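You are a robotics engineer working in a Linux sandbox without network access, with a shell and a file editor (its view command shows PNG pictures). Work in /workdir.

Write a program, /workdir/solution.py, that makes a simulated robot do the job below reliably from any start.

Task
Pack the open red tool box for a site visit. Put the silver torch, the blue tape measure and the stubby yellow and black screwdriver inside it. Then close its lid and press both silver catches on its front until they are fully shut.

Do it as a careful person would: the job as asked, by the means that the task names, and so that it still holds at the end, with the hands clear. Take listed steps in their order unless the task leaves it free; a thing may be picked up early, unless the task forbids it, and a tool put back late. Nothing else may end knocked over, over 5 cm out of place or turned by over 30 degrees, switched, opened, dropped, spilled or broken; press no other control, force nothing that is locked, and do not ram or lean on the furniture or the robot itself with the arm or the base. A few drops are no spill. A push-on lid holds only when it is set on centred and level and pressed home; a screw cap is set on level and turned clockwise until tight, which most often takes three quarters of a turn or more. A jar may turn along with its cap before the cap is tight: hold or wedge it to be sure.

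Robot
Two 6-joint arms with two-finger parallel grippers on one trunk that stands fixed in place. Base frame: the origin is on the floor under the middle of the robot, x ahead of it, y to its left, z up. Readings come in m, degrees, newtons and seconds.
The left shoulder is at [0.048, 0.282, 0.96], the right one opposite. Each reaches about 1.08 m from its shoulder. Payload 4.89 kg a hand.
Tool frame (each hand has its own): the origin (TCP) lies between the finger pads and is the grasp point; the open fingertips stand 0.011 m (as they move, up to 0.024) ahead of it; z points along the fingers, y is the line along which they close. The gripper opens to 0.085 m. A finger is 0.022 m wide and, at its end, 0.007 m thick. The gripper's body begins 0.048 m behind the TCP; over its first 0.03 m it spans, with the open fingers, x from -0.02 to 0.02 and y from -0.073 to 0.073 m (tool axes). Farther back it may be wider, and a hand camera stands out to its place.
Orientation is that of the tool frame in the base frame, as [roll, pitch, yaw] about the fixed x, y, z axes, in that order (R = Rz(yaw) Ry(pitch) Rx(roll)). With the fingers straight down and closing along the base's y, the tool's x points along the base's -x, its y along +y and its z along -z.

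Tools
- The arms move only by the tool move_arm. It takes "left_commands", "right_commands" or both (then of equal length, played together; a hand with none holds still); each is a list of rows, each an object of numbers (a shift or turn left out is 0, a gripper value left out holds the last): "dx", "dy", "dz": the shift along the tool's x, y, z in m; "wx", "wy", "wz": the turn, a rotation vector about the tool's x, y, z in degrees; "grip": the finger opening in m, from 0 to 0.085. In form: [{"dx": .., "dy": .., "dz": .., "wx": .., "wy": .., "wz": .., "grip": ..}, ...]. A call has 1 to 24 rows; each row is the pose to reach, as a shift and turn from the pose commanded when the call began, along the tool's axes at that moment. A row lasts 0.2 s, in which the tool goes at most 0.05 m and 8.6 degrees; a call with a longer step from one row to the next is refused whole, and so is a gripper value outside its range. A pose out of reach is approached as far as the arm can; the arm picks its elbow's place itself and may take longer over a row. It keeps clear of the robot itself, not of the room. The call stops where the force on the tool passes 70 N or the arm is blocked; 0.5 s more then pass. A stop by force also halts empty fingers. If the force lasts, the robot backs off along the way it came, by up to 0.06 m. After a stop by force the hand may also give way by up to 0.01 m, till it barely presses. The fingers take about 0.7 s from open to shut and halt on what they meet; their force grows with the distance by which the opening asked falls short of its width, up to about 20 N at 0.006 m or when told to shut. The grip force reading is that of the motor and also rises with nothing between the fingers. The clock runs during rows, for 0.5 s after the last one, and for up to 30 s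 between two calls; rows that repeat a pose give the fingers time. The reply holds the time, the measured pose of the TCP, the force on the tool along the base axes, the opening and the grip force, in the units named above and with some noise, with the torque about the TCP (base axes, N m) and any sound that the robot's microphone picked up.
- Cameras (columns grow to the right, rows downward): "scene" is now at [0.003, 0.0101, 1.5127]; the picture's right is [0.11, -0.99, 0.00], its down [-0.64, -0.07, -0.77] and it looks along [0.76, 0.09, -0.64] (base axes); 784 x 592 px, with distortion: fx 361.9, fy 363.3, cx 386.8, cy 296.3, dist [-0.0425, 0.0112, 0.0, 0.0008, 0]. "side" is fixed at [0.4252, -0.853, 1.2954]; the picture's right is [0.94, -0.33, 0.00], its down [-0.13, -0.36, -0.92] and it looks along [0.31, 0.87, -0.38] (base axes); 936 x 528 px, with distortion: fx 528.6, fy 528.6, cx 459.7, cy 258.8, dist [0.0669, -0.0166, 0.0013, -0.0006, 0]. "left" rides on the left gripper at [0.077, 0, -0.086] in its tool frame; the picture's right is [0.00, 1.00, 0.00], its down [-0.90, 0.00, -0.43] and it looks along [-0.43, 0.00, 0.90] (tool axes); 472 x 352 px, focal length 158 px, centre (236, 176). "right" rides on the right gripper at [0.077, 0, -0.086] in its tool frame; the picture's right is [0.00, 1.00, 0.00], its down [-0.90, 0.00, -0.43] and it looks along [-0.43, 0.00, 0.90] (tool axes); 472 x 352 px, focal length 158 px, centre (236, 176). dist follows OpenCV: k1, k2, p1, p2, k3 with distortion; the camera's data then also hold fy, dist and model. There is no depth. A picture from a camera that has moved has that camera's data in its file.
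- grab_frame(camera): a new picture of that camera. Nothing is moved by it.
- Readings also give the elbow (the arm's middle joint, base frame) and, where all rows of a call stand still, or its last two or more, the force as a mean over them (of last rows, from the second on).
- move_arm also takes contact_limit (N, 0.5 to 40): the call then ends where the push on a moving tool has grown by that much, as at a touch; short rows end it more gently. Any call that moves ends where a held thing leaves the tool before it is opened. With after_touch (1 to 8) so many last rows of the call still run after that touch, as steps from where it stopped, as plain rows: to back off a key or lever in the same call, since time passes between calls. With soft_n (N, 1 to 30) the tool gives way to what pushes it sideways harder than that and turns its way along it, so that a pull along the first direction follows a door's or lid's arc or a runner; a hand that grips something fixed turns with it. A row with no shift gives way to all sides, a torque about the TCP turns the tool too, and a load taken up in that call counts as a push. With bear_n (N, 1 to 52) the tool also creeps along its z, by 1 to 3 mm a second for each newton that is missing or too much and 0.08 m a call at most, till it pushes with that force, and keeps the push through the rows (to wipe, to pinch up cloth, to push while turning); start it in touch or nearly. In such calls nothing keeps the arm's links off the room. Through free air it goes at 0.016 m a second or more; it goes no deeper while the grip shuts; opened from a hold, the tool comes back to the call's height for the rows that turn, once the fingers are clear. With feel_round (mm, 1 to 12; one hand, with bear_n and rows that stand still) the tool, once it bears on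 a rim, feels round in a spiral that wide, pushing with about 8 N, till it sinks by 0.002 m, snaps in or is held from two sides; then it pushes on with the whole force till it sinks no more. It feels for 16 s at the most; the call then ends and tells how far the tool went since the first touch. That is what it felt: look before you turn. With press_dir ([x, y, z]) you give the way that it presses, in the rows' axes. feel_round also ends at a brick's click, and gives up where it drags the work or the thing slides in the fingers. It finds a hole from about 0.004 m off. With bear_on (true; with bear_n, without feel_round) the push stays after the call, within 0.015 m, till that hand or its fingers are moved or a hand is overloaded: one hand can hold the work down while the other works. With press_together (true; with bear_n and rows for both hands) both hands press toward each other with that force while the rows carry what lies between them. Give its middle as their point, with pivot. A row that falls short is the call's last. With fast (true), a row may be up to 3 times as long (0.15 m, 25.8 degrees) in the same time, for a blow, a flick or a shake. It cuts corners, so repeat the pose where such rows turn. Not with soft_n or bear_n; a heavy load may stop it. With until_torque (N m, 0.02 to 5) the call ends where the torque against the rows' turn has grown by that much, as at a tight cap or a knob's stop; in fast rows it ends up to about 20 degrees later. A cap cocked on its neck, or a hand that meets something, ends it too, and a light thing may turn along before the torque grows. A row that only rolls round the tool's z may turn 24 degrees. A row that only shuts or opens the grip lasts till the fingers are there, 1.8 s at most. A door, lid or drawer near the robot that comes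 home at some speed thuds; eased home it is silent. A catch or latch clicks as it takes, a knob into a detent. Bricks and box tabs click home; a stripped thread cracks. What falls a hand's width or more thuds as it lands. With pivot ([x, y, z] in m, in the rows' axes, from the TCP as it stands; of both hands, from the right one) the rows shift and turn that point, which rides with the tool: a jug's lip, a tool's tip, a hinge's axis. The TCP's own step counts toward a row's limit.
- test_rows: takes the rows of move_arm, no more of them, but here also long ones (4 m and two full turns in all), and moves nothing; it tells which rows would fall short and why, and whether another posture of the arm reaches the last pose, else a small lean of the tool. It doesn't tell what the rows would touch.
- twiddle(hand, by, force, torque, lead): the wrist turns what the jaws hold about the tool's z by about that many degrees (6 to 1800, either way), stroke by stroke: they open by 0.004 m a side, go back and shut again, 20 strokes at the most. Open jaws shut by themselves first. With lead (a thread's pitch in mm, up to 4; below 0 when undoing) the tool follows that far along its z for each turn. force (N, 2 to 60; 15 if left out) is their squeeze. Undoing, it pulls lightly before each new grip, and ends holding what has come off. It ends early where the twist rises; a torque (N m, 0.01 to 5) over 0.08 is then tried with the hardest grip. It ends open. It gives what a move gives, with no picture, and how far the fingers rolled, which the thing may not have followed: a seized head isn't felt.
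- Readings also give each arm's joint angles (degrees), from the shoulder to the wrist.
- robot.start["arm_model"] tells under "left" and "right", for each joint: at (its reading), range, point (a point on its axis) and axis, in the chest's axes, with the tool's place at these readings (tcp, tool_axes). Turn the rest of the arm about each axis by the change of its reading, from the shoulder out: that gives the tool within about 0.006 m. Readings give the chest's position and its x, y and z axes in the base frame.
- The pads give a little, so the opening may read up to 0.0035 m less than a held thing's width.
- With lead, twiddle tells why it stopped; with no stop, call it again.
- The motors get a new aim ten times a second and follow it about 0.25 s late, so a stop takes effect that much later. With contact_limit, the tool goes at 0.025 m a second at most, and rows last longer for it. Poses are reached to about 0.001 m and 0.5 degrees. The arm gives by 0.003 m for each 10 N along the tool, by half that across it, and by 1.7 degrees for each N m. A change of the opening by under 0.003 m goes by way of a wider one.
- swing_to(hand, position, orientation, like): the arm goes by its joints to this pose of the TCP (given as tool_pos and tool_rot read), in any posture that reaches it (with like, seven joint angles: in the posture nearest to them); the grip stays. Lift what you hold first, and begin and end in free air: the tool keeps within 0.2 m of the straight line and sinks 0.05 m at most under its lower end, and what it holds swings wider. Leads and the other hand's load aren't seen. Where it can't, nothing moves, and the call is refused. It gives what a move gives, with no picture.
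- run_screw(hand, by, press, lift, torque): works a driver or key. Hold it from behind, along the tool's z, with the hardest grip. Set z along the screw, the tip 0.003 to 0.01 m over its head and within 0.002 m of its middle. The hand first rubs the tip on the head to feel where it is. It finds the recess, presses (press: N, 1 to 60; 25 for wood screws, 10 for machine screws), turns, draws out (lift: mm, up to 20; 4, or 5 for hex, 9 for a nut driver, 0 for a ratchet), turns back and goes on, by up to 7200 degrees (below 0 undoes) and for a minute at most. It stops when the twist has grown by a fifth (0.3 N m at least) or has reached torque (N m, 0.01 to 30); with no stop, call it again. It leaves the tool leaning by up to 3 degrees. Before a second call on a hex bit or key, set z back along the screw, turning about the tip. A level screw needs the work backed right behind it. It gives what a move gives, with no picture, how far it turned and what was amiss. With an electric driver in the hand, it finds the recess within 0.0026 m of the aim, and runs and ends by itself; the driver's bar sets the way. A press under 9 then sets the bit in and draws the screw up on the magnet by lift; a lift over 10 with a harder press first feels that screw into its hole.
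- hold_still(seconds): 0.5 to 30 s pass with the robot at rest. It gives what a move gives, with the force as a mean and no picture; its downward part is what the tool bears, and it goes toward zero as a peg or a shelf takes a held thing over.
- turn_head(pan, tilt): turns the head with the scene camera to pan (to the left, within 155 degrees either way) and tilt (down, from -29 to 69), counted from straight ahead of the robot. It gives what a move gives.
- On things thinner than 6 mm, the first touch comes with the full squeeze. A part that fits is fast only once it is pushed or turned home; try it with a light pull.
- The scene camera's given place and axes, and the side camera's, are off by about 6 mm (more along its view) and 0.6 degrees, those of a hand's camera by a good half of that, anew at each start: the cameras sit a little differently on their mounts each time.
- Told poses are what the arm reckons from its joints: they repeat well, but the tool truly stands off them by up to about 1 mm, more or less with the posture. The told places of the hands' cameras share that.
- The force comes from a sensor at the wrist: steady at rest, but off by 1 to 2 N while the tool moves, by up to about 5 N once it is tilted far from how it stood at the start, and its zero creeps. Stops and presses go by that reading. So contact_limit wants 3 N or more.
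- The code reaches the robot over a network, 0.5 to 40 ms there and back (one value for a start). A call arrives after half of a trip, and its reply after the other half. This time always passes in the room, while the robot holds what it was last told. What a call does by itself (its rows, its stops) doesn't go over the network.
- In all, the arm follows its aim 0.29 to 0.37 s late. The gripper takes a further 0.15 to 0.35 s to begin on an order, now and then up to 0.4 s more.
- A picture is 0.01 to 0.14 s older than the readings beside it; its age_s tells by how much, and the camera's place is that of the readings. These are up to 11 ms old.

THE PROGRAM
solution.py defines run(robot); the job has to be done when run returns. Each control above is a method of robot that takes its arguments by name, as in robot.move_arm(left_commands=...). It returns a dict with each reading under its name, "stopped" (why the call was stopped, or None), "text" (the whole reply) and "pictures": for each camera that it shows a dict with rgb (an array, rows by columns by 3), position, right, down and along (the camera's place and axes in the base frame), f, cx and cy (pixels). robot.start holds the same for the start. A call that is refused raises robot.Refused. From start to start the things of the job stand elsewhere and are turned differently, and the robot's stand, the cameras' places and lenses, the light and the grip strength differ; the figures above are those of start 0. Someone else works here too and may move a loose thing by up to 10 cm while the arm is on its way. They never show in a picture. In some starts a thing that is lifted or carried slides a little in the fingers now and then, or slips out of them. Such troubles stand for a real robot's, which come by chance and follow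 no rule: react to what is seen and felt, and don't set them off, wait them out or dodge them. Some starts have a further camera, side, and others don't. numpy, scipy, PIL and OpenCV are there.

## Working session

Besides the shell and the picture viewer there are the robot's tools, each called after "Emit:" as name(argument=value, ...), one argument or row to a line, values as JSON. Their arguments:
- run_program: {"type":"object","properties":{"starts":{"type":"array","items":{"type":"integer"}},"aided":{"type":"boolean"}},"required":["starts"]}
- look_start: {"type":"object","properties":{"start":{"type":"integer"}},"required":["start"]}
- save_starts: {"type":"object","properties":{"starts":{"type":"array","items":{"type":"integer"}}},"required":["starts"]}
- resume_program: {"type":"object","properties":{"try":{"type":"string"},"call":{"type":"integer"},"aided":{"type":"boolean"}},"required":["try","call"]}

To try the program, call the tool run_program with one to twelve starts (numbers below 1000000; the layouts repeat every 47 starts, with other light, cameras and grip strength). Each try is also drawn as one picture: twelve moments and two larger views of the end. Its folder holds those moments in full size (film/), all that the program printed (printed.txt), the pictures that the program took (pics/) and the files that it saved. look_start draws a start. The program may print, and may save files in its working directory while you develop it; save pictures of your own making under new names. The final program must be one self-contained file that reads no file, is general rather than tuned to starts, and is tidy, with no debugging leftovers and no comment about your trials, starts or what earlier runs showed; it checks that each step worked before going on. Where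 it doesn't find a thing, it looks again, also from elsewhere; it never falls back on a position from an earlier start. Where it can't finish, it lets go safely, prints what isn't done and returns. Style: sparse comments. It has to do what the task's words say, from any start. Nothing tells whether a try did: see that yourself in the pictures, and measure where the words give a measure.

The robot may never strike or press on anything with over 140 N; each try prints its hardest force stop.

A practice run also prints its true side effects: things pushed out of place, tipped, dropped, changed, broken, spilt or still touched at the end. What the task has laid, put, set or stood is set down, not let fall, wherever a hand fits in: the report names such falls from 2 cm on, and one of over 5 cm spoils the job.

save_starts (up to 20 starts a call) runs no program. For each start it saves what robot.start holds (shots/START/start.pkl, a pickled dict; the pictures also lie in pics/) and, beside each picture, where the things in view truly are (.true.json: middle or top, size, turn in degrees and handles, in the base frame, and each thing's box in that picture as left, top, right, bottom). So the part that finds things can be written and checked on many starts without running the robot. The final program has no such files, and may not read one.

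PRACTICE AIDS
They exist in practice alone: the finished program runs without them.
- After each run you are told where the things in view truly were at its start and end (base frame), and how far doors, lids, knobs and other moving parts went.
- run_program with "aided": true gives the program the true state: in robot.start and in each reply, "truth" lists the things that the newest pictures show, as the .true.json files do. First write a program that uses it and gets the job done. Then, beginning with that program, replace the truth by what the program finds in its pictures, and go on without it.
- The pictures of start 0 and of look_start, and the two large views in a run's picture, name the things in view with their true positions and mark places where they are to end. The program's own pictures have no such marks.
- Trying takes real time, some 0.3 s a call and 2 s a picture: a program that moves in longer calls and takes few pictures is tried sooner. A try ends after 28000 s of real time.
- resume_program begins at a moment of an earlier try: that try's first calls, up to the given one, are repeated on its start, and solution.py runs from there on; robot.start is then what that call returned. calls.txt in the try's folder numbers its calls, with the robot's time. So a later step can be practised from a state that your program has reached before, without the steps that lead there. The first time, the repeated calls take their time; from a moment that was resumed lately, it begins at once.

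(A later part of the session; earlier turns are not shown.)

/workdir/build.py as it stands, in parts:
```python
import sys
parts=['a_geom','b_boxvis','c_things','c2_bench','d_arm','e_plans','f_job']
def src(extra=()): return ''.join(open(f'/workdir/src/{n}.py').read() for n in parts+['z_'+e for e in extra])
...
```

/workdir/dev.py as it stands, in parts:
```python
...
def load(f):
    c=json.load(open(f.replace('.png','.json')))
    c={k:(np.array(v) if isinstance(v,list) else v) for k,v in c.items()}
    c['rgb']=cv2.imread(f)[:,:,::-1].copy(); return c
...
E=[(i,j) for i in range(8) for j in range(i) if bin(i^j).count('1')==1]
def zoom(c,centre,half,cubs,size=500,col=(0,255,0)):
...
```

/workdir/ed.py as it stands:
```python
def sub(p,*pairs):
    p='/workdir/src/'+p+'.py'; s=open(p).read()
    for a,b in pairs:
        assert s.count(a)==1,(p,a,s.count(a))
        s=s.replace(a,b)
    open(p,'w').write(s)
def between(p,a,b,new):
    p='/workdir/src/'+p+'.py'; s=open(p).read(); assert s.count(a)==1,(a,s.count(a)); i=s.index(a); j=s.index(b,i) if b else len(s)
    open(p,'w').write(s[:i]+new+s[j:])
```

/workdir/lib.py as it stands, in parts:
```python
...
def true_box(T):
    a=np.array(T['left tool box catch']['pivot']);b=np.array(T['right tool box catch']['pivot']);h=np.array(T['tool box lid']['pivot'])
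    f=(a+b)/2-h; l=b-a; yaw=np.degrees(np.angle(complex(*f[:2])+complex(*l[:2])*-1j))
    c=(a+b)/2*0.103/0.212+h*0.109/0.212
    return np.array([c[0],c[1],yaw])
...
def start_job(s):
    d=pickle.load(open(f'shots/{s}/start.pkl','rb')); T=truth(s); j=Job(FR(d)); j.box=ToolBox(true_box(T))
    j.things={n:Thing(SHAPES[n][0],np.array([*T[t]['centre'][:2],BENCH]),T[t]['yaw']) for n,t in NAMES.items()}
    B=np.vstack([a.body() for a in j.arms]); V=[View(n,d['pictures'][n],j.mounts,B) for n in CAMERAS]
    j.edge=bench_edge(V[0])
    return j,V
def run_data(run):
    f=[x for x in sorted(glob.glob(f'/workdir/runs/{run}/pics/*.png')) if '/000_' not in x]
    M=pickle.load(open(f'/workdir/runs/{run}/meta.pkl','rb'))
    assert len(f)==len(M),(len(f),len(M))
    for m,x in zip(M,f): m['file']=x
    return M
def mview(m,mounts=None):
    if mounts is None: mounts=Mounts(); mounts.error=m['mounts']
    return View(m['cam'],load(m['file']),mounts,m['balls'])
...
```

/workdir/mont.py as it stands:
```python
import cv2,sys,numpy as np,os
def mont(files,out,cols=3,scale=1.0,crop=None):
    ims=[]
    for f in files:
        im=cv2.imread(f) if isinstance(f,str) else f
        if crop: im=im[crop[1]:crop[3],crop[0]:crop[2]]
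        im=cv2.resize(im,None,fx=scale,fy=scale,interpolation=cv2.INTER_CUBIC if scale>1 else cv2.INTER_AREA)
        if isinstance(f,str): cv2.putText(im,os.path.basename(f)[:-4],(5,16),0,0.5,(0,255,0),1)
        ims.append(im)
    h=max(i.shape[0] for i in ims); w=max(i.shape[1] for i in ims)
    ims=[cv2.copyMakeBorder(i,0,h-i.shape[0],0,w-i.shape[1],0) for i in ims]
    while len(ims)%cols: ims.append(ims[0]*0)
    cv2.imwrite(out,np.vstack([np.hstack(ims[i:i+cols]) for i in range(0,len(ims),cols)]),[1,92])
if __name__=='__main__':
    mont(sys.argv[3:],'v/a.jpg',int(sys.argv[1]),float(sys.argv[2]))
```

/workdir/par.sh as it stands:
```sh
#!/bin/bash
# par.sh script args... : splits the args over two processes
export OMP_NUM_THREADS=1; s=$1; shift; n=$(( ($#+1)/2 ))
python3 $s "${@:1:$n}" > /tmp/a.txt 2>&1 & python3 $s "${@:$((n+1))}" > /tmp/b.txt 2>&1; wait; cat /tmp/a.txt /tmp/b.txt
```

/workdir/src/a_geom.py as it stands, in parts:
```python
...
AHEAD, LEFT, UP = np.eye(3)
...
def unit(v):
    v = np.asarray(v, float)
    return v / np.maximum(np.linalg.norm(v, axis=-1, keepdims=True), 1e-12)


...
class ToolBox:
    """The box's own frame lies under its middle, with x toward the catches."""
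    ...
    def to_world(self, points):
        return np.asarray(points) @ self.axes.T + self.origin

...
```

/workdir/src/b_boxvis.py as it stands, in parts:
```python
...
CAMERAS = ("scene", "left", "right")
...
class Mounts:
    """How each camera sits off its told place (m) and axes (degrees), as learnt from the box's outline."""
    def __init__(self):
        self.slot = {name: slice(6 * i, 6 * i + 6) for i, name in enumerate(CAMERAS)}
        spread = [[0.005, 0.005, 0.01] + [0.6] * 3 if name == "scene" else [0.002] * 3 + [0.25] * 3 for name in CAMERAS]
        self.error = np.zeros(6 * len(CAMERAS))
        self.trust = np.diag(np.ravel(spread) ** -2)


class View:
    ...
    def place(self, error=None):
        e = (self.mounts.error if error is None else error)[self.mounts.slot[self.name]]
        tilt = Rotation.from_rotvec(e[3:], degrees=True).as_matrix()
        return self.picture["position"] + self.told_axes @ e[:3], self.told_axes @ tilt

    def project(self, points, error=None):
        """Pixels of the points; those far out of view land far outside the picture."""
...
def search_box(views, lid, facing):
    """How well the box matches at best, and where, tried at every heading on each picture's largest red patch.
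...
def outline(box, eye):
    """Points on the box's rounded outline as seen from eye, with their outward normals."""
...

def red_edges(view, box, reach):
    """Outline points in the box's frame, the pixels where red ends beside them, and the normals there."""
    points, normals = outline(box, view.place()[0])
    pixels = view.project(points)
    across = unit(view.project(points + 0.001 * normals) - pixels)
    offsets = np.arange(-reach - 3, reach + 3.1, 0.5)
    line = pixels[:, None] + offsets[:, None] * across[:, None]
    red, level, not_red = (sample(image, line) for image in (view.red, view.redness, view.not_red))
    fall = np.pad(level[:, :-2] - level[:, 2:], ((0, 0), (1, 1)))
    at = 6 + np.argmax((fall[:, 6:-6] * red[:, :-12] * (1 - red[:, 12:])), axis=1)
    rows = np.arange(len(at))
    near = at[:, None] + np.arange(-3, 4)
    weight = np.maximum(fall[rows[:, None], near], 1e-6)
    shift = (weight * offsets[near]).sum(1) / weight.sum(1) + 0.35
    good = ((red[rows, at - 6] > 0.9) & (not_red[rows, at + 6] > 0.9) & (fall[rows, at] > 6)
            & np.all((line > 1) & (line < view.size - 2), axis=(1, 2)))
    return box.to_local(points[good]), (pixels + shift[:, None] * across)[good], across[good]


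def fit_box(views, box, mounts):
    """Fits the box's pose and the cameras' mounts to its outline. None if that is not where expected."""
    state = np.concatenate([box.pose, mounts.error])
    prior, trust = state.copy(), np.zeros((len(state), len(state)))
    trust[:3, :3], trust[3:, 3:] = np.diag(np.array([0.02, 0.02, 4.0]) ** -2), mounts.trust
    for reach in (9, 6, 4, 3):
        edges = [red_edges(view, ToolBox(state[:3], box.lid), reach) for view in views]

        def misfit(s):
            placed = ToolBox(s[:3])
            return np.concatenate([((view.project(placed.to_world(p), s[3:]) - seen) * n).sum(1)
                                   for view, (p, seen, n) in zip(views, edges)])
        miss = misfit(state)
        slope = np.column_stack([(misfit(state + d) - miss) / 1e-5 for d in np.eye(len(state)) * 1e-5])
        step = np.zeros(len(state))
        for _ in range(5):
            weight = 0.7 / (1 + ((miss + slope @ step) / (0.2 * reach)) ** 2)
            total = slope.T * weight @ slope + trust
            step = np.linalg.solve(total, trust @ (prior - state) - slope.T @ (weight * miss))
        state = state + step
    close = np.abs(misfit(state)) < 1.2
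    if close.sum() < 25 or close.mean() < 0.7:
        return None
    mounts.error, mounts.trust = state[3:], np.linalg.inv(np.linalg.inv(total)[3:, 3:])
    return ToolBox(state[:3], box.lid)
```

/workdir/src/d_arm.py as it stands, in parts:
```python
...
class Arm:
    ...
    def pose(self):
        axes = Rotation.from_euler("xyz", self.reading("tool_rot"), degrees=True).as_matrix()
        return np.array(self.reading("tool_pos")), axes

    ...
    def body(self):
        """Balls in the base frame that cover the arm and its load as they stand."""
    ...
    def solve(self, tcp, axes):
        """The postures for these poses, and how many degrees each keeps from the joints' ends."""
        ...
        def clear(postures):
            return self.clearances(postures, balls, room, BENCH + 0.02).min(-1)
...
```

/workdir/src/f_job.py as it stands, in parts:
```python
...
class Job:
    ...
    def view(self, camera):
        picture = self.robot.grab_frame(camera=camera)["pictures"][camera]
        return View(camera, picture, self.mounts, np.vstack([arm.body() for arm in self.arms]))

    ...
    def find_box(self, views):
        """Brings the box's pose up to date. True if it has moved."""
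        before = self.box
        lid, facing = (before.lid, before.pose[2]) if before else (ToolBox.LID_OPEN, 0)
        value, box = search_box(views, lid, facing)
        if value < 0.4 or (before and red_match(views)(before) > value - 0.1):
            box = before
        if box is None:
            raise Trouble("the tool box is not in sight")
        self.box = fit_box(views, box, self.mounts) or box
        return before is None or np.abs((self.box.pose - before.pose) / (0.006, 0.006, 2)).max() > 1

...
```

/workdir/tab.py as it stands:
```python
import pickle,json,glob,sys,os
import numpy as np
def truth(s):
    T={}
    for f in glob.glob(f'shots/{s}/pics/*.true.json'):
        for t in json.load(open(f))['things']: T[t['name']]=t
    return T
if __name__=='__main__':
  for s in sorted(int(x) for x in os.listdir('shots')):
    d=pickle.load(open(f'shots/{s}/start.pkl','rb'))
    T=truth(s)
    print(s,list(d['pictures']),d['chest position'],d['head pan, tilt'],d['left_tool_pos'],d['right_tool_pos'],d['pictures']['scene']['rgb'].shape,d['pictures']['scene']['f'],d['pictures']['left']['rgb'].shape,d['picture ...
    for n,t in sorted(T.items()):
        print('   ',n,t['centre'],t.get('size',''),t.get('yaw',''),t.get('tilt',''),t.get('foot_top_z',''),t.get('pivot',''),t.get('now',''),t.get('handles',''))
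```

View /workdir/v/a.jpg

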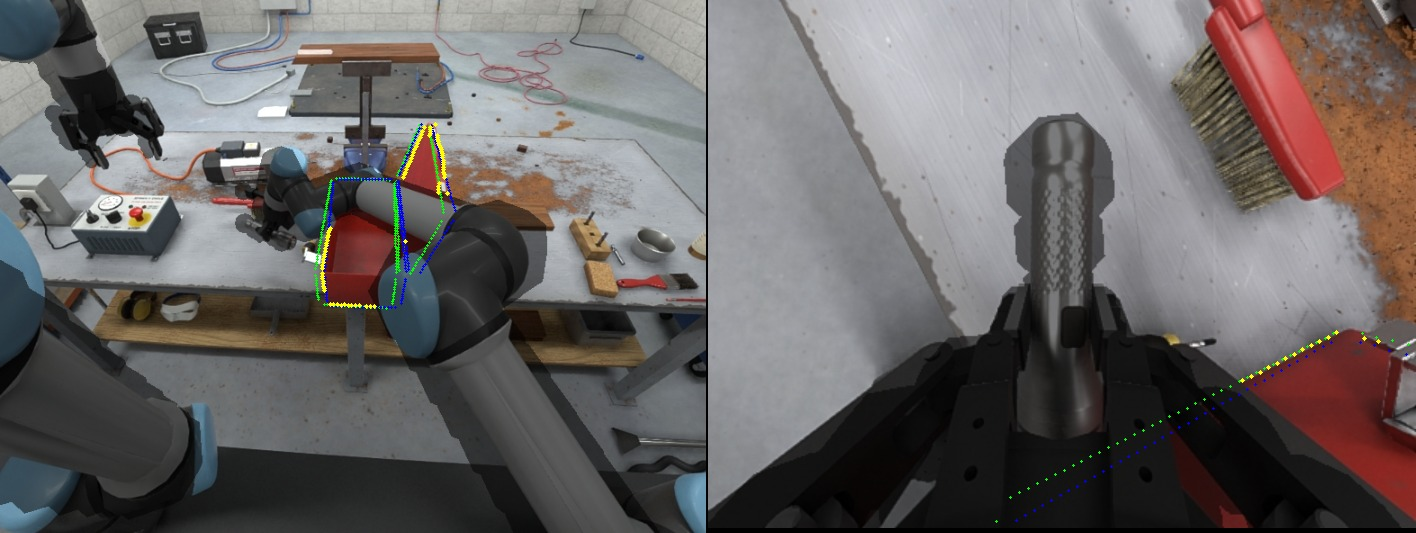

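```bash
cd /workdir; export OMP_NUM_THREADS=1; python3 - <<'E'
from lib import *
np.set_printoptions(precision=1)
M=run_data('008_start31')
for i in (3,7,15,21,25,31,35,60): print(i,M[i]['mounts']*np.tile([1e3]*3+[1]*3,3))
for i in (0,6,14,19):
  for e in (M[0]['mounts'],M[19]['mounts']):
    mo=Mounts(); mo.error=e; v=mview(M[i],mo); tb=ToolBox(true_box(M[i]['truth'])); p,seen,n=red_edges(v,tb,9); r=((v.project(tb.to_world(p))-seen)*n).sum(1)
    print(i,v.name,len(r),np.percentile(r,[5,25,50,75,95]),v.picture['position']*1e3,v.picture['along']*100)
ims=[]
for i in (0,1,2,6):
    mo=Mounts(); mo.error=M[7]['mounts']; v=mview(M[i],mo); b=ToolBox(*M[7]['box'])
    im=v.rgb[:,:,::-1].copy(); im[v.open<1]*=0.5; c=v.project(b.origin+0.15*UP); k=2.5 if v.name=='scene' else 2; o=c*k-(225,250)
    im=cv2.warpAffine(im.astype(np.uint8),np.array([[k,0,-o[0]],[0,k,-o[1]]]),(450,500),flags=2)
    for p in v.project(outline(b,v.place()[0])[0])*k-o: cv2.circle(im,tuple(int(x) for x in p),1,(0,255,0),-1)
    for p in red_edges(v,b,9)[1]*k-o: cv2.circle(im,tuple(int(x) for x in p),1,(0,255,255),-1)
    ims.append(im)
mont(ims,'v/a.jpg',4,0.85)
E
```

```text
3 [-0.9 -0.5 -1.1  0.2 -0.4 -0.   0.8  0.9 -0.6 -0.2 -0.1 -0.1 -1.2 -0.4  1.2 -0.  -0.4 -0.2]
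7 [-0.5 -0.8 -2.9  0.1 -0.4  0.   0.5  0.6 -0.8 -0.1 -0.2 -0.1 -1.5  0.3  1.7  0.  -0.4 -0.3]
15 [-0.4 -1.6 -0.7  0.2 -0.6  0.   1.   1.3 -0.5 -0.2 -0.1 -0.2  0.3  1.8  2.5  0.  -0.3 -0.3]
21 [ 0.8 -2.4 -1.6  0.1 -0.7  0.2  1.   1.3 -0.5 -0.2 -0.1 -0.2  0.3  1.8  2.5  0.  -0.3 -0.3]
25 [ 1.3 -2.5 -2.2  0.1 -0.7  0.1  0.9  1.3 -0.6 -0.2 -0.1 -0.2  1.   1.3  3.2 -0.1 -0.3 -0.4]
31 [ 1.6 -2.8 -2.1  0.1 -0.7  0.3  0.7  1.4 -0.5 -0.2 -0.1 -0.2  0.7  0.9  3.8 -0.1 -0.2 -0.3]
35 [ 1.6 -2.8 -2.1  0.1 -0.7  0.3  0.7  1.4 -0.5 -0.2 -0.1 -0.2  0.7  0.9  3.8 -0.1 -0.2 -0.3]
60 [  8.4  -2.6  -2.5   0.1  -1.4  -0.1 -12.5   0.5  -1.7  -0.2   0.7  -0.2   0.6  -0.5   4.7  -0.1  -0.1  -0.1]
0 scene 113 [-10.1 -10.   -3.4   1.1   9.4] [  -3.7    4.6 1500.1] [ 66.4   3.7 -74.7]
0 scene 218 [-8.  -6.8  0.7  7.1  7.9] [  -3.7    4.6 1500.1] [ 66.4   3.7 -74.7]
6 scene 116 [-10.2 -10.   -4.3   1.1   9.4] [  -3.7    4.7 1500.1] [ 66.4   3.7 -74.7]
6 scene 216 [-7.9 -6.8  0.7  7.1  7.9] [  -3.7    4.7 1500.1] [ 66.4   3.7 -74.7]
14 scene 116 [-10.1 -10.   -5.7   1.1   9.3] [  -3.7    4.6 1500.1] [ 66.4   3.7 -74.7]
14 scene 217 [-8.  -6.8  0.7  7.1  7.9] [  -3.7    4.6 1500.1] [ 66.4   3.7 -74.7]
19 scene 47 [-10.   -8.1  -0.9   9.3   9.4] [  -3.7    4.6 1500.1] [ 66.4   3.7 -74.7]
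19 scene 88 [-9.6 -2.5  6.2  7.2  7.9] [  -3.7    4.6 1500.1] [ 66.4   3.7 -74.7]
```

View /workdir/v/a.jpg

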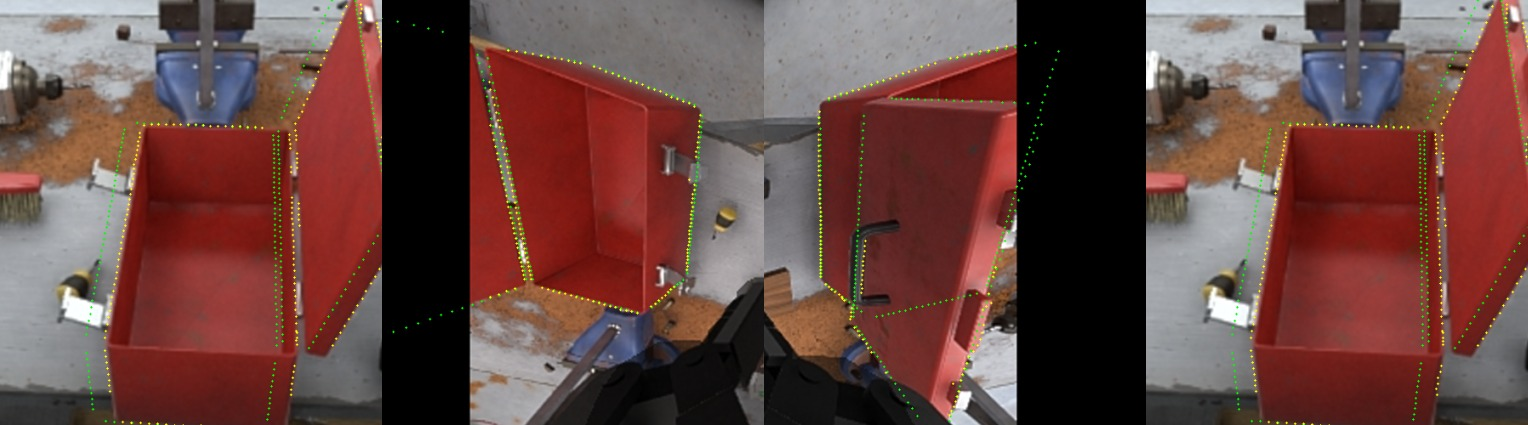

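```bash
cd /workdir; export OMP_NUM_THREADS=1; python3 - <<'E'
from ed import *
between('b_boxvis','def fit_box',None,'''def fit_box(views, box, mounts, reaches):
    """Fits the box's pose and the cameras' mounts to its outline. None if the pictures don't agree on it."""
    state = np.concatenate([box.pose, mounts.error])
    prior, trust = state.copy(), np.zeros((len(state), len(state)))
    trust[:3, :3], trust[3:, 3:] = np.diag(np.array([0.01, 0.01, 3.0]) ** -2), mounts.trust
    for reach in reaches:
        edges = [red_edges(view, ToolBox(state[:3], box.lid), reach) for view in views]

        def misfits(s):
            placed = ToolBox(s[:3])
            return [((view.project(placed.to_world(p), s[3:]) - seen) * n).sum(1) for view, (p, seen, n) in zip(views, edges)]
        miss = np.concatenate(misfits(state))
        slope = np.column_stack([(np.concatenate(misfits(state + d)) - miss) / 1e-5 for d in np.eye(len(state)) * 1e-5])
        step = np.zeros(len(state))
        for tolerance in reach * np.array([0.6, 0.4, 0.3, 0.2, 0.2]):
            weight = 0.3 / (1 + ((miss + slope @ step) / tolerance) ** 2)
            total = slope.T * weight @ slope + trust
            step = np.linalg.solve(total, trust @ (prior - state) - slope.T @ (weight * miss))
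        state = state + step
    close = [np.abs(miss) < 1.3 for miss in misfits(state)]
    if sum(map(np.sum, close)) < 40 or any(np.sum(~c) > 0.3 * len(c) + 10 for c in close):
        return None
    mounts.error, mounts.trust = state[3:], np.linalg.inv(np.linalg.inv(total)[3:, 3:] + mounts.drift)
    return ToolBox(state[:3], box.lid)


''')
sub('b_boxvis',("        self.trust = np.diag(np.ravel(spread) ** -2)\n","        self.trust = np.diag(np.ravel(spread) ** -2)\n        self.drift = np.diag(np.ravel(spread) / 30) ** 2\n"))
sub('f_job',("        self.box = fit_box(views, box, self.mounts) or box\n","""        fits = (fit_box(views, box, self.mounts, reaches) for reaches in ((9, 6, 4, 3), (24, 16, 10, 6, 4, 3)))
        self.box = next(filter(None, fits), box)
"""))
E
cat > tfit.py <<'E'
from lib import *
import lib
cnt=[]
_f=lib.fit_box
def fb(*a):
    r=_f(*a); cnt.append('.' if r else 'x'); return r
lib.fit_box=fb
def perturb(pic,e):
    pic=dict(pic); A=np.column_stack([pic[k] for k in ('right','down','along')]); pic['position']=pic['position']+A@e[:3]
    A=A@Rotation.from_rotvec(e[3:],degrees=True).as_matrix()
    for k,c in zip(('right','down','along'),A.T): pic[k]=c
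    return pic
K=float(os.environ.get('K',0))
for a in sys.argv[1:]:
    rng=np.random.default_rng(len(a)+int(a.split('start')[-1])); E={n:K*rng.normal(0,1,6)*([0.004,0.004,0.007,.6,.6,.6] if n=='scene' else [0.002]*3+[.25]*3) for n in CAMERAS}; cnt.clear(); errs=[]; mv=0
    if a.isdigit():
        j,V=start_job(int(a)); tb=j.box; j.box=None; B=np.vstack([x.body() for x in j.arms])
        j.find_box([View(v.name,perturb(v.picture,E[v.name]),j.mounts,B) for v in V]); d=j.box.pose-tb.pose
        print(a,''.join(cnt),round(np.hypot(*d[:2])*1e3),round((d[2]+180)%360-180,1),end=' | ',flush=True); continue
    M=run_data(a); j,_=start_job(0); j.box=None; i=0
    while i<len(M):
        w=M[i]['who']; n=4 if 'close_views' in w else 2 if 'check_box' in w else 3 if 'survey' in w else 0
        if not n: i+=1; continue
        G=M[i:i+n]; i+=n
        if j.box: j.box=ToolBox(j.box.pose,G[0]['box'][1])
        mv+=j.find_box([View(m['cam'],perturb(load(m['file']),E[m['cam']]),j.mounts,m['balls']) for m in G])
        errs.append(round(np.hypot(*(j.box.pose-true_box(G[-1]['truth']))[:2])*1e3))
    print(a,''.join(cnt),'moved',mv-1,*errs,flush=True)
E
R=$(cd runs; ls -d 008*); ./par.sh tfit.py $R; K=1.2 ./par.sh tfit.py $R; K=1.2 ./par.sh tfit.py $(seq 0 33)
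```

```text
008_start0 ............. moved 0 2 1 1 2 1 1 1 1 1 1 2 1 2
008_start13 ........................ moved 0 1 3 2 2 2 2 2 2 2 4 2 2 2 3 2 2 2 2 2 2 2 2 3 3
008_start15 xx..xx.......... moved 1 8 6 4 4 2 3 2 3 3 3 3 4 2 2
008_start2 ............. moved 0 3 2 1 1 2 2 3 3 3 3 3 5 3
008_start31 ........................... moved 2 1 2 4 11 2 5 2 4 3 3 2 2 0 0 2 1 1 2 1 2 3 2 3 2 2 3 2
008_start7 .................xx moved 0 6 6 6 4 3 4 4 4 3 2 2 2 2 2 1 2 2 2
008_start0 ............. moved 0 4 1 1 2 1 2 2 1 1 2 3 1 2
008_start13 ........................ moved 0 3 3 3 1 2 2 2 1 1 3 2 4 2 3 2 2 2 2 2 2 2 2 3 3
008_start15 xx........xxxx.xxxx moved 5 25 8 10 21 22 13 10 5 8 8 8 3 3 3
008_start2 ............. moved 0 3 3 4 4 2 2 3 3 3 4 3 5 3
008_start31 ........................... moved 0 4 3 5 5 3 2 1 1 2 2 1 2 1 1 1 2 2 2 2 2 2 2 3 2 3 3 2
008_start7 .................xx moved 3 5 5 3 13 13 3 4 3 1 2 2 2 2 2 1 2 1 1
0 . 3 -0.0 | 1 . 3 -0.0 | 2 . 1 0.3 | 3 . 5 -0.2 | 4 . 2 0.5 | 5 . 2 -0.5 | 6 . 1 0.2 | 7 . 8 0.3 | 8 . 6 -0.5 | 9 . 5 0.9 | 10 . 7 0.1 | 11 . 6 0.5 | 12 . 13 0.5 | 13 . 1 -0.4 | 14 . 3 0.4 | 15 . 8 -0.3 | 16 . 8 0.3 | 17 . 5 -0.1 | 18 . 8 0.2 | 19 . 2 -0.3 | 20 . 6 0.7 | 21 . 2 -0.5 | 22 . 1 -0.1 | 23 . 4 0.1 | 24 . 1 1.1 | 25 . 8 0.7 | 26 . 6 0.1 | 27 . 5 0.2 | 28 . 8 -0.9 | 29 . 7 -0.3 | 30 . 6 0.9 | 31 . 3 0.1 | 32 . 4 0.5 | 33 . 0 -0.0 | 
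```

```bash
cd /workdir; export OMP_NUM_THREADS=1; cat > tfit2.py <<'E'
from lib import *
np.set_printoptions(precision=1)
ims=[]
for a in sys.argv[1:]:
    run,I=a.split(':'); M=run_data(run); mo=Mounts(); I=[int(x)-1 for x in I.split(',')]; V=[mview(M[i],mo) for i in I]; m=M[I[-1]]
    lid=m['box'][1] if m['box'] else 105; tb=ToolBox(true_box(m['truth']),lid)
    src=build.src(); k=src.index('def fit_box'); exec(src[k:src.index('# -----',k)].replace('        return None\n','        print("REJ")\n    print([(len(c),int((~c).sum())) for c in close])\n'))
    val,b0=search_box(V,lid,tb.pose[2]); b=fit_box(V,b0,mo,(9,6,4,3)); print(a,val,(b0.pose-tb.pose)*(1e3,1e3,1),(b.pose-tb.pose)*(1e3,1e3,1),mo.error*np.tile([1e3]*3+[1]*3,3))
    for v in V:
        im=v.rgb[:,:,::-1].copy(); im[v.open<1]*=0.5; c=v.project(b.origin+0.15*UP); k=2 if v.name=='scene' else 1.3; c=np.clip(c,200/k,v.size-200/k); o=c*k-(200,200)
        im=cv2.warpAffine(im.astype(np.uint8),np.array([[k,0,-o[0]],[0,k,-o[1]]]),(400,400),flags=2)
        p,seen,n=red_edges(v,b,3); r=np.abs(((v.project(b.to_world(p))-seen)*n).sum(1))
        for q in v.project(outline(b,v.place()[0])[0])*k-o: cv2.circle(im,tuple(int(x) for x in q),1,(255,0,0),-1)
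        for q,e in zip(seen*k-o,r): cv2.circle(im,tuple(int(x) for x in q),1+int(e>1.3),(0,255,255 if e>1.3 else 0),-1)
        ims.append(im)
mont(ims,'v/a.jpg',4)
E
python3 tfit2.py 008_start15:1,2,3 008_start31:1,2,3 008_start7:63,64
```

```text
REJ
[(139, 32), (144, 88), (57, 7)]
008_start15:1,2,3 0.81808233 [1.2 7.6 2. ] [6.8 0.9 0.9] [ 0.  -1.4 -1.2  0.5 -0.  -0.1  0.2 -0.2 -0.2 -0.   0.1  0.1  0.1 -0.1  0.1  0.   0.  -0. ]
[(38, 0), (163, 2), (102, 4)]
008_start31:1,2,3 0.8337901 [  5.8 -10.4   2.6] [ 1.4 -0.1 -0.3] [-1.3 -0.5 -0.7  0.2 -0.4 -0.1  0.4  1.  -0.5 -0.2 -0.1 -0.1 -1.2 -0.4  1.   0.  -0.3 -0.2]
[(147, 24), (51, 15)]
008_start7:63,64 0.8532788 [-4.4  6.3  2. ] [-3.7  2.2  0.7] [-2.1  0.2  4.3 -0.1 -0.5  0.   0.   0.   0.   0.   0.   0.  -2.4 -0.8  1.5  0.1 -0.3 -0.1]
```

View /workdir/v/a.jpg

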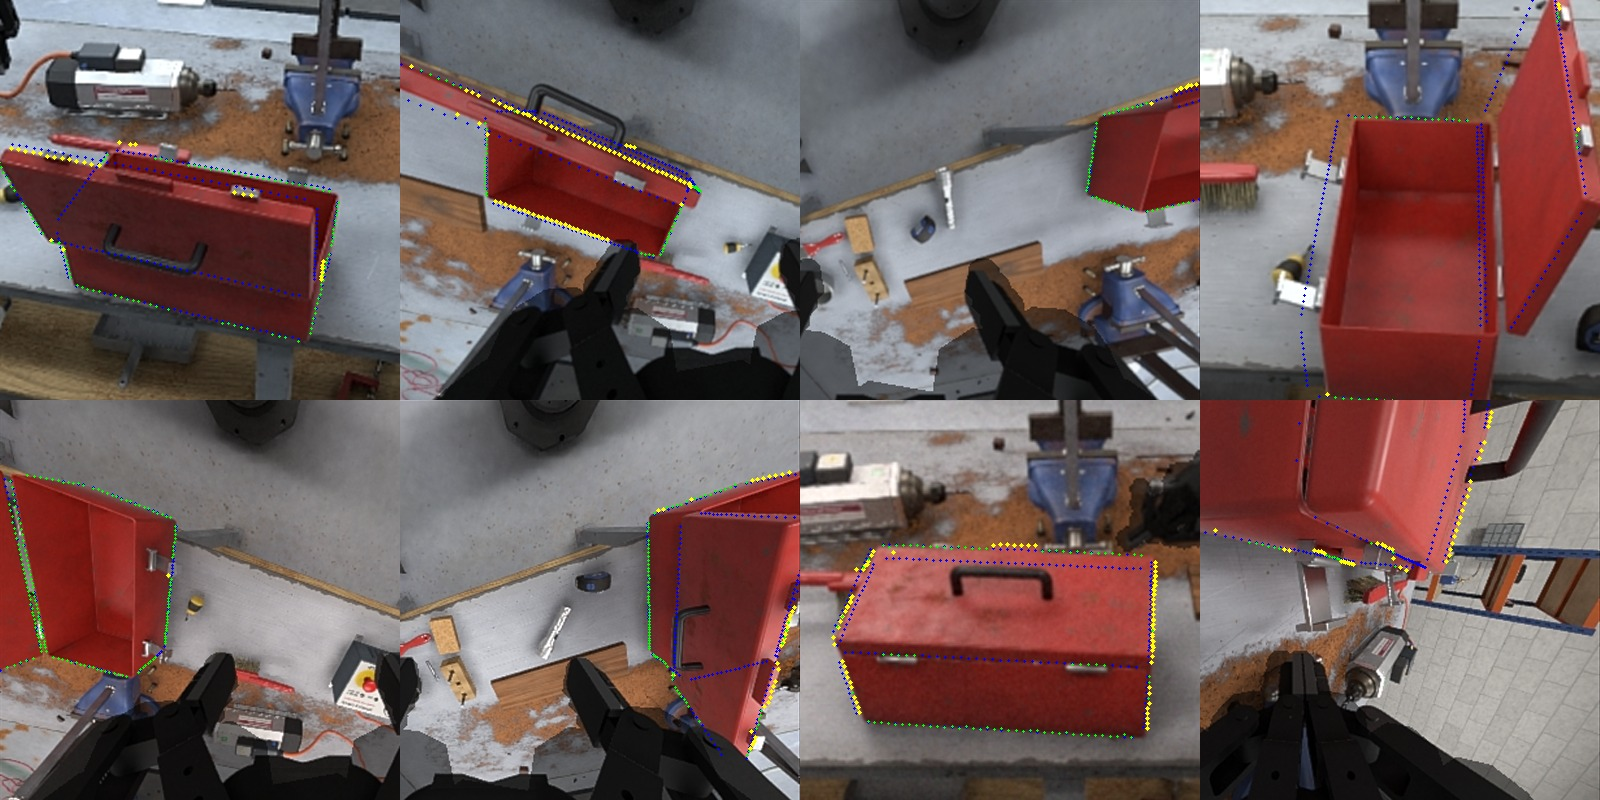

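```bash
cd /workdir; export OMP_NUM_THREADS=1; python3 - <<'E'
from ed import *
between('b_boxvis','    close = [np.abs(miss) < 1.3',None,'''    return np.abs(np.concatenate(misfits(state))), state, total


def fit_box(views, box, mounts):
    """The box as its outline shows it, or None if the pictures don't agree on that. Improves the mounts too."""
    fits = [fit_outline(views, box, mounts, reaches) for reaches in ((7, 4, 3), (24, 16, 10, 6, 4, 3))]
    miss, state, trust = max(fits, key=lambda fit: np.sum(1 / (1 + fit[0] ** 2)))
    if np.sum(miss < 1.7) < max(40, 0.55 * len(miss)):
        return None
    mounts.error, mounts.trust = state[3:], np.linalg.inv(np.linalg.inv(trust)[3:, 3:] + mounts.drift)
    return ToolBox(state[:3], box.lid)


''')
sub('b_boxvis',('''def fit_box(views, box, mounts, reaches):
    """Fits the box's pose and the cameras' mounts to its outline. None if the pictures don't agree on it."""''','''def fit_outline(views, box, mounts, reaches):
    """Fits the box's pose and the mounts to edges ever nearer its outline. Gives the misses, the fit and its weight."""'''))
sub('f_job',("""        fits = (fit_box(views, box, self.mounts, reaches) for reaches in ((9, 6, 4, 3), (24, 16, 10, 6, 4, 3)))
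        self.box = next(filter(None, fits), box)
""","        self.box = fit_box(views, box, self.mounts) or box\n"))
E
R=$(cd runs; ls -d 008*); ./par.sh tfit.py $R; K=1.2 ./par.sh tfit.py $R; K=0 ./par.sh tfit.py $(seq 0 33)
```

```text
008_start0 ............. moved 0 2 1 1 2 1 1 2 1 1 1 2 1 2
008_start13 ........................ moved 0 1 3 2 2 2 2 2 2 2 4 1 2 2 3 2 2 2 2 2 2 2 2 2 3
008_start15 .............. moved 0 7 7 4 4 3 4 2 2 3 3 3 3 2 2
008_start2 ............. moved 0 3 2 1 1 2 2 3 3 3 3 3 5 3
008_start31 ........................... moved 4 1 2 4 17 5 13 6 7 5 6 4 5 2 2 5 3 1 1 2 3 3 3 4 3 2 2 2
008_start7 .................. moved 0 6 6 6 4 3 5 4 4 3 2 2 2 2 2 2 2 2 2
008_start0 ............. moved 0 4 0 1 2 1 2 2 1 1 2 3 1 2
008_start13 ........................ moved 0 3 3 3 1 2 2 2 1 1 3 2 4 2 3 2 2 2 2 2 2 2 2 3 3
008_start15 .............. moved 3 13 13 11 11 7 8 6 4 8 5 6 3 4 4
008_start2 ............. moved 0 3 3 4 4 2 2 3 3 3 4 3 5 4
008_start31 ........................... moved 0 4 3 5 5 3 2 1 1 2 2 1 2 1 1 1 2 2 2 2 2 2 2 3 2 3 3 2
008_start7 .................. moved 3 5 5 4 13 13 13 13 3 3 3 2 2 2 2 1 1 1 1
0 . 4 0.1 | 1 . 2 -0.1 | 2 . 4 0.2 | 3 . 8 0.4 | 4 . 1 0.3 | 5 . 2 -0.1 | 6 . 2 -0.1 | 7 . 5 0.5 | 8 . 3 -0.3 | 9 . 2 0.4 | 10 . 2 0.3 | 11 . 4 0.2 | 12 . 7 0.2 | 13 . 2 -0.2 | 14 . 4 0.3 | 15 . 5 -0.1 | 16 . 6 0.0 | 17 . 6 -0.4 | 18 . 5 -0.2 | 19 . 3 -0.1 | 20 . 3 0.1 | 21 . 3 -0.5 | 22 . 1 -0.1 | 23 . 2 0.1 | 24 . 2 0.4 | 25 . 3 0.4 | 26 . 5 -0.1 | 27 . 4 0.1 | 28 . 6 -0.4 | 29 . 2 -0.3 | 30 . 5 0.3 | 31 . 0 -0.4 | 32 . 1 0.3 | 33 . 3 -0.2 | 
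```

```bash
cd /workdir; export OMP_NUM_THREADS=1; python3 - <<'E'
from lib import *
np.set_printoptions(precision=1)
M=run_data('008_start31'); mo=Mounts(); V=[mview(M[i],mo) for i in range(3)]; tb=ToolBox(true_box(M[2]['truth'])); val,b0=search_box(V,105,0)
for R in ((7,4,3),(24,),(24,16),(24,16,10),(24,16,10,6,4,3)):
    miss,st,_=fit_outline(V,b0,mo,R); print(R,len(miss),np.sum(1/(1+miss**2)).round(),(st[:3]-tb.pose)*(1e3,1e3,1),st[3:9]*([1e3]*3+[1]*3))
print(search_box(V[:1],105,0)[1].pose*(1e3,1e3,1)-tb.pose*(1e3,1e3,1))
for s in range(34):
    j,V=start_job(s); d=search_box(V[:1],105,0)[1].pose-j.box.pose; print(round(np.hypot(*d[:2])*1e3),end=' ')
E
```

```text
(7, 4, 3) 297 266.0 [ 1.4  0.2 -0.4] [-1.4 -0.5 -0.7  0.2 -0.4 -0.1]
(24,) 475 314.0 [-0.2  0.3  0.2] [-5.   0.8 -0.7  0.2 -1.4 -0.1]
(24, 16) 478 381.0 [ 1.1 -1.2 -0.4] [-9.4 -0.   0.1  0.3 -1.1  0.3]
(24, 16, 10) 464 380.0 [ 0.8 -2.5 -0.3] [-5.5 -0.1  0.1  0.2 -1.1  0.1]
(24, 16, 10, 6, 4, 3) 303 271.0 [ 1.5 -0.1 -0.4] [-1.3 -0.5 -0.7  0.2 -0.4 -0.1]
[  4.2 -29.2  -2.4]
11 11 20 11 8 10 20 9 13 16 10 16 5 9 5 7 11 14 8 26 20 7 5 5 2 16 4 8 10 17 9 29 16 13 
```

```bash
cd /workdir; export OMP_NUM_THREADS=1; python3 - <<'E'
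from ed import *
sub('b_boxvis',("def red_edges(view, box, reach):","def red_edges(view, box, reach, error=None):"),
("""    pixels = view.project(points)
    across = unit(view.project(points + 0.001 * normals) - pixels)""","""    pixels = view.project(points, error)
    across = unit(view.project(points + 0.001 * normals, error) - pixels)"""),("box.lid), reach) for view","box.lid), reach, state[3:]) for view"),
("((7, 4, 3), (24, 16, 10, 6, 4, 3))","((7, 4, 3), (20, 12, 7, 4, 3))"))
E
R=$(cd runs; ls -d 008*); ./par.sh tfit.py $R; K=1.2 ./par.sh tfit.py $R; K=0 ./par.sh tfit.py $(seq 0 33); python3 - <<'E'
from lib import *
from dev import zoom
print(truth(0)['left tool box catch'])
ims=[]
for run,i in (('008_start7',41),('008_start7',64),('008_start0',-1),('008_start2',-1),('008_start2',-4),('008_start13',-1),('008_start31',-1),('008_start31',111)):
    m=run_data(run)[i-1 if i>0 else i]; c=load(m['file']); b=ToolBox(true_box(m['truth']))
    P=min((b.to_world((0.13,y,0.115)) for y in b.CATCHES),key=lambda p:np.linalg.norm(p-c['position']))
    ims.append(zoom(c,P,0.06,[],330))
mont(ims,'v/a.jpg',4)
E
```

```text
008_start0 ............. moved 0 3 1 1 2 1 1 1 1 1 2 3 1 2
008_start13 ........................ moved 0 1 3 2 2 2 2 2 2 2 4 2 2 2 3 2 2 2 2 2 2 2 2 3 3
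008_start15 .............. moved 0 9 8 4 5 3 4 4 1 3 3 3 4 3 2
008_start2 ............. moved 0 2 2 0 0 2 2 3 3 3 3 2 5 3
008_start31 ........................... moved 0 2 2 4 4 3 2 2 2 2 2 2 1 2 2 1 2 2 2 2 2 2 2 3 2 3 3 2
008_start7 .................. moved 0 5 6 5 3 3 4 4 4 3 2 2 2 2 2 2 2 2 3
008_start0 ............. moved 0 4 1 1 2 1 2 2 1 1 2 3 1 2
008_start13 ........................ moved 0 2 4 3 2 2 2 2 1 1 3 2 3 2 3 2 2 2 2 2 2 2 2 3 3
008_start15 .............. moved 3 13 12 7 7 3 5 7 1 5 6 5 4 4 4
008_start2 ............. moved 0 3 3 5 4 2 2 3 3 3 4 3 5 3
008_start31 ........................... moved 0 2 1 4 4 2 2 2 2 2 3 2 1 2 1 1 2 2 2 2 2 2 2 3 2 3 3 2
008_start7 .................. moved 0 2 3 3 1 3 3 3 3 2 2 2 2 2 2 1 1 2 2
0 . 4 0.1 | 1 . 1 -0.2 | 2 . 4 0.1 | 3 . 8 0.3 | 4 . 1 0.3 | 5 . 2 -0.1 | 6 . 2 -0.1 | 7 . 4 0.4 | 8 . 3 -0.2 | 9 . 2 0.2 | 10 . 2 0.3 | 11 . 4 0.1 | 12 . 7 0.2 | 13 . 2 -0.1 | 14 . 3 0.2 | 15 . 5 -0.1 | 16 . 7 -0.0 | 17 . 6 -0.3 | 18 . 5 -0.0 | 19 . 3 -0.1 | 20 . 3 0.0 | 21 . 3 -0.5 | 22 . 1 -0.1 | 23 . 2 0.0 | 24 . 2 0.3 | 25 . 3 0.5 | 26 . 5 -0.1 | 27 . 5 0.1 | 28 . 6 -0.5 | 29 . 4 -0.2 | 30 . 5 0.3 | 31 . 1 0.1 | 32 . 1 0.3 | 33 . 3 -0.3 | {'name': 'left tool box catch', 'centre': [0.667, 0.12, 0.812], 'handles': [[0.647, 0.12, 0.809]], 'moves': 'turns', 'axis': [0.0, -1.0, 0.0], 'pivot': [0.701, 0.12, 0.81], 'now': 70.0, 'shut_open': [0.0, 70.0], 'box': [193, 171, 207, 189]}
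```

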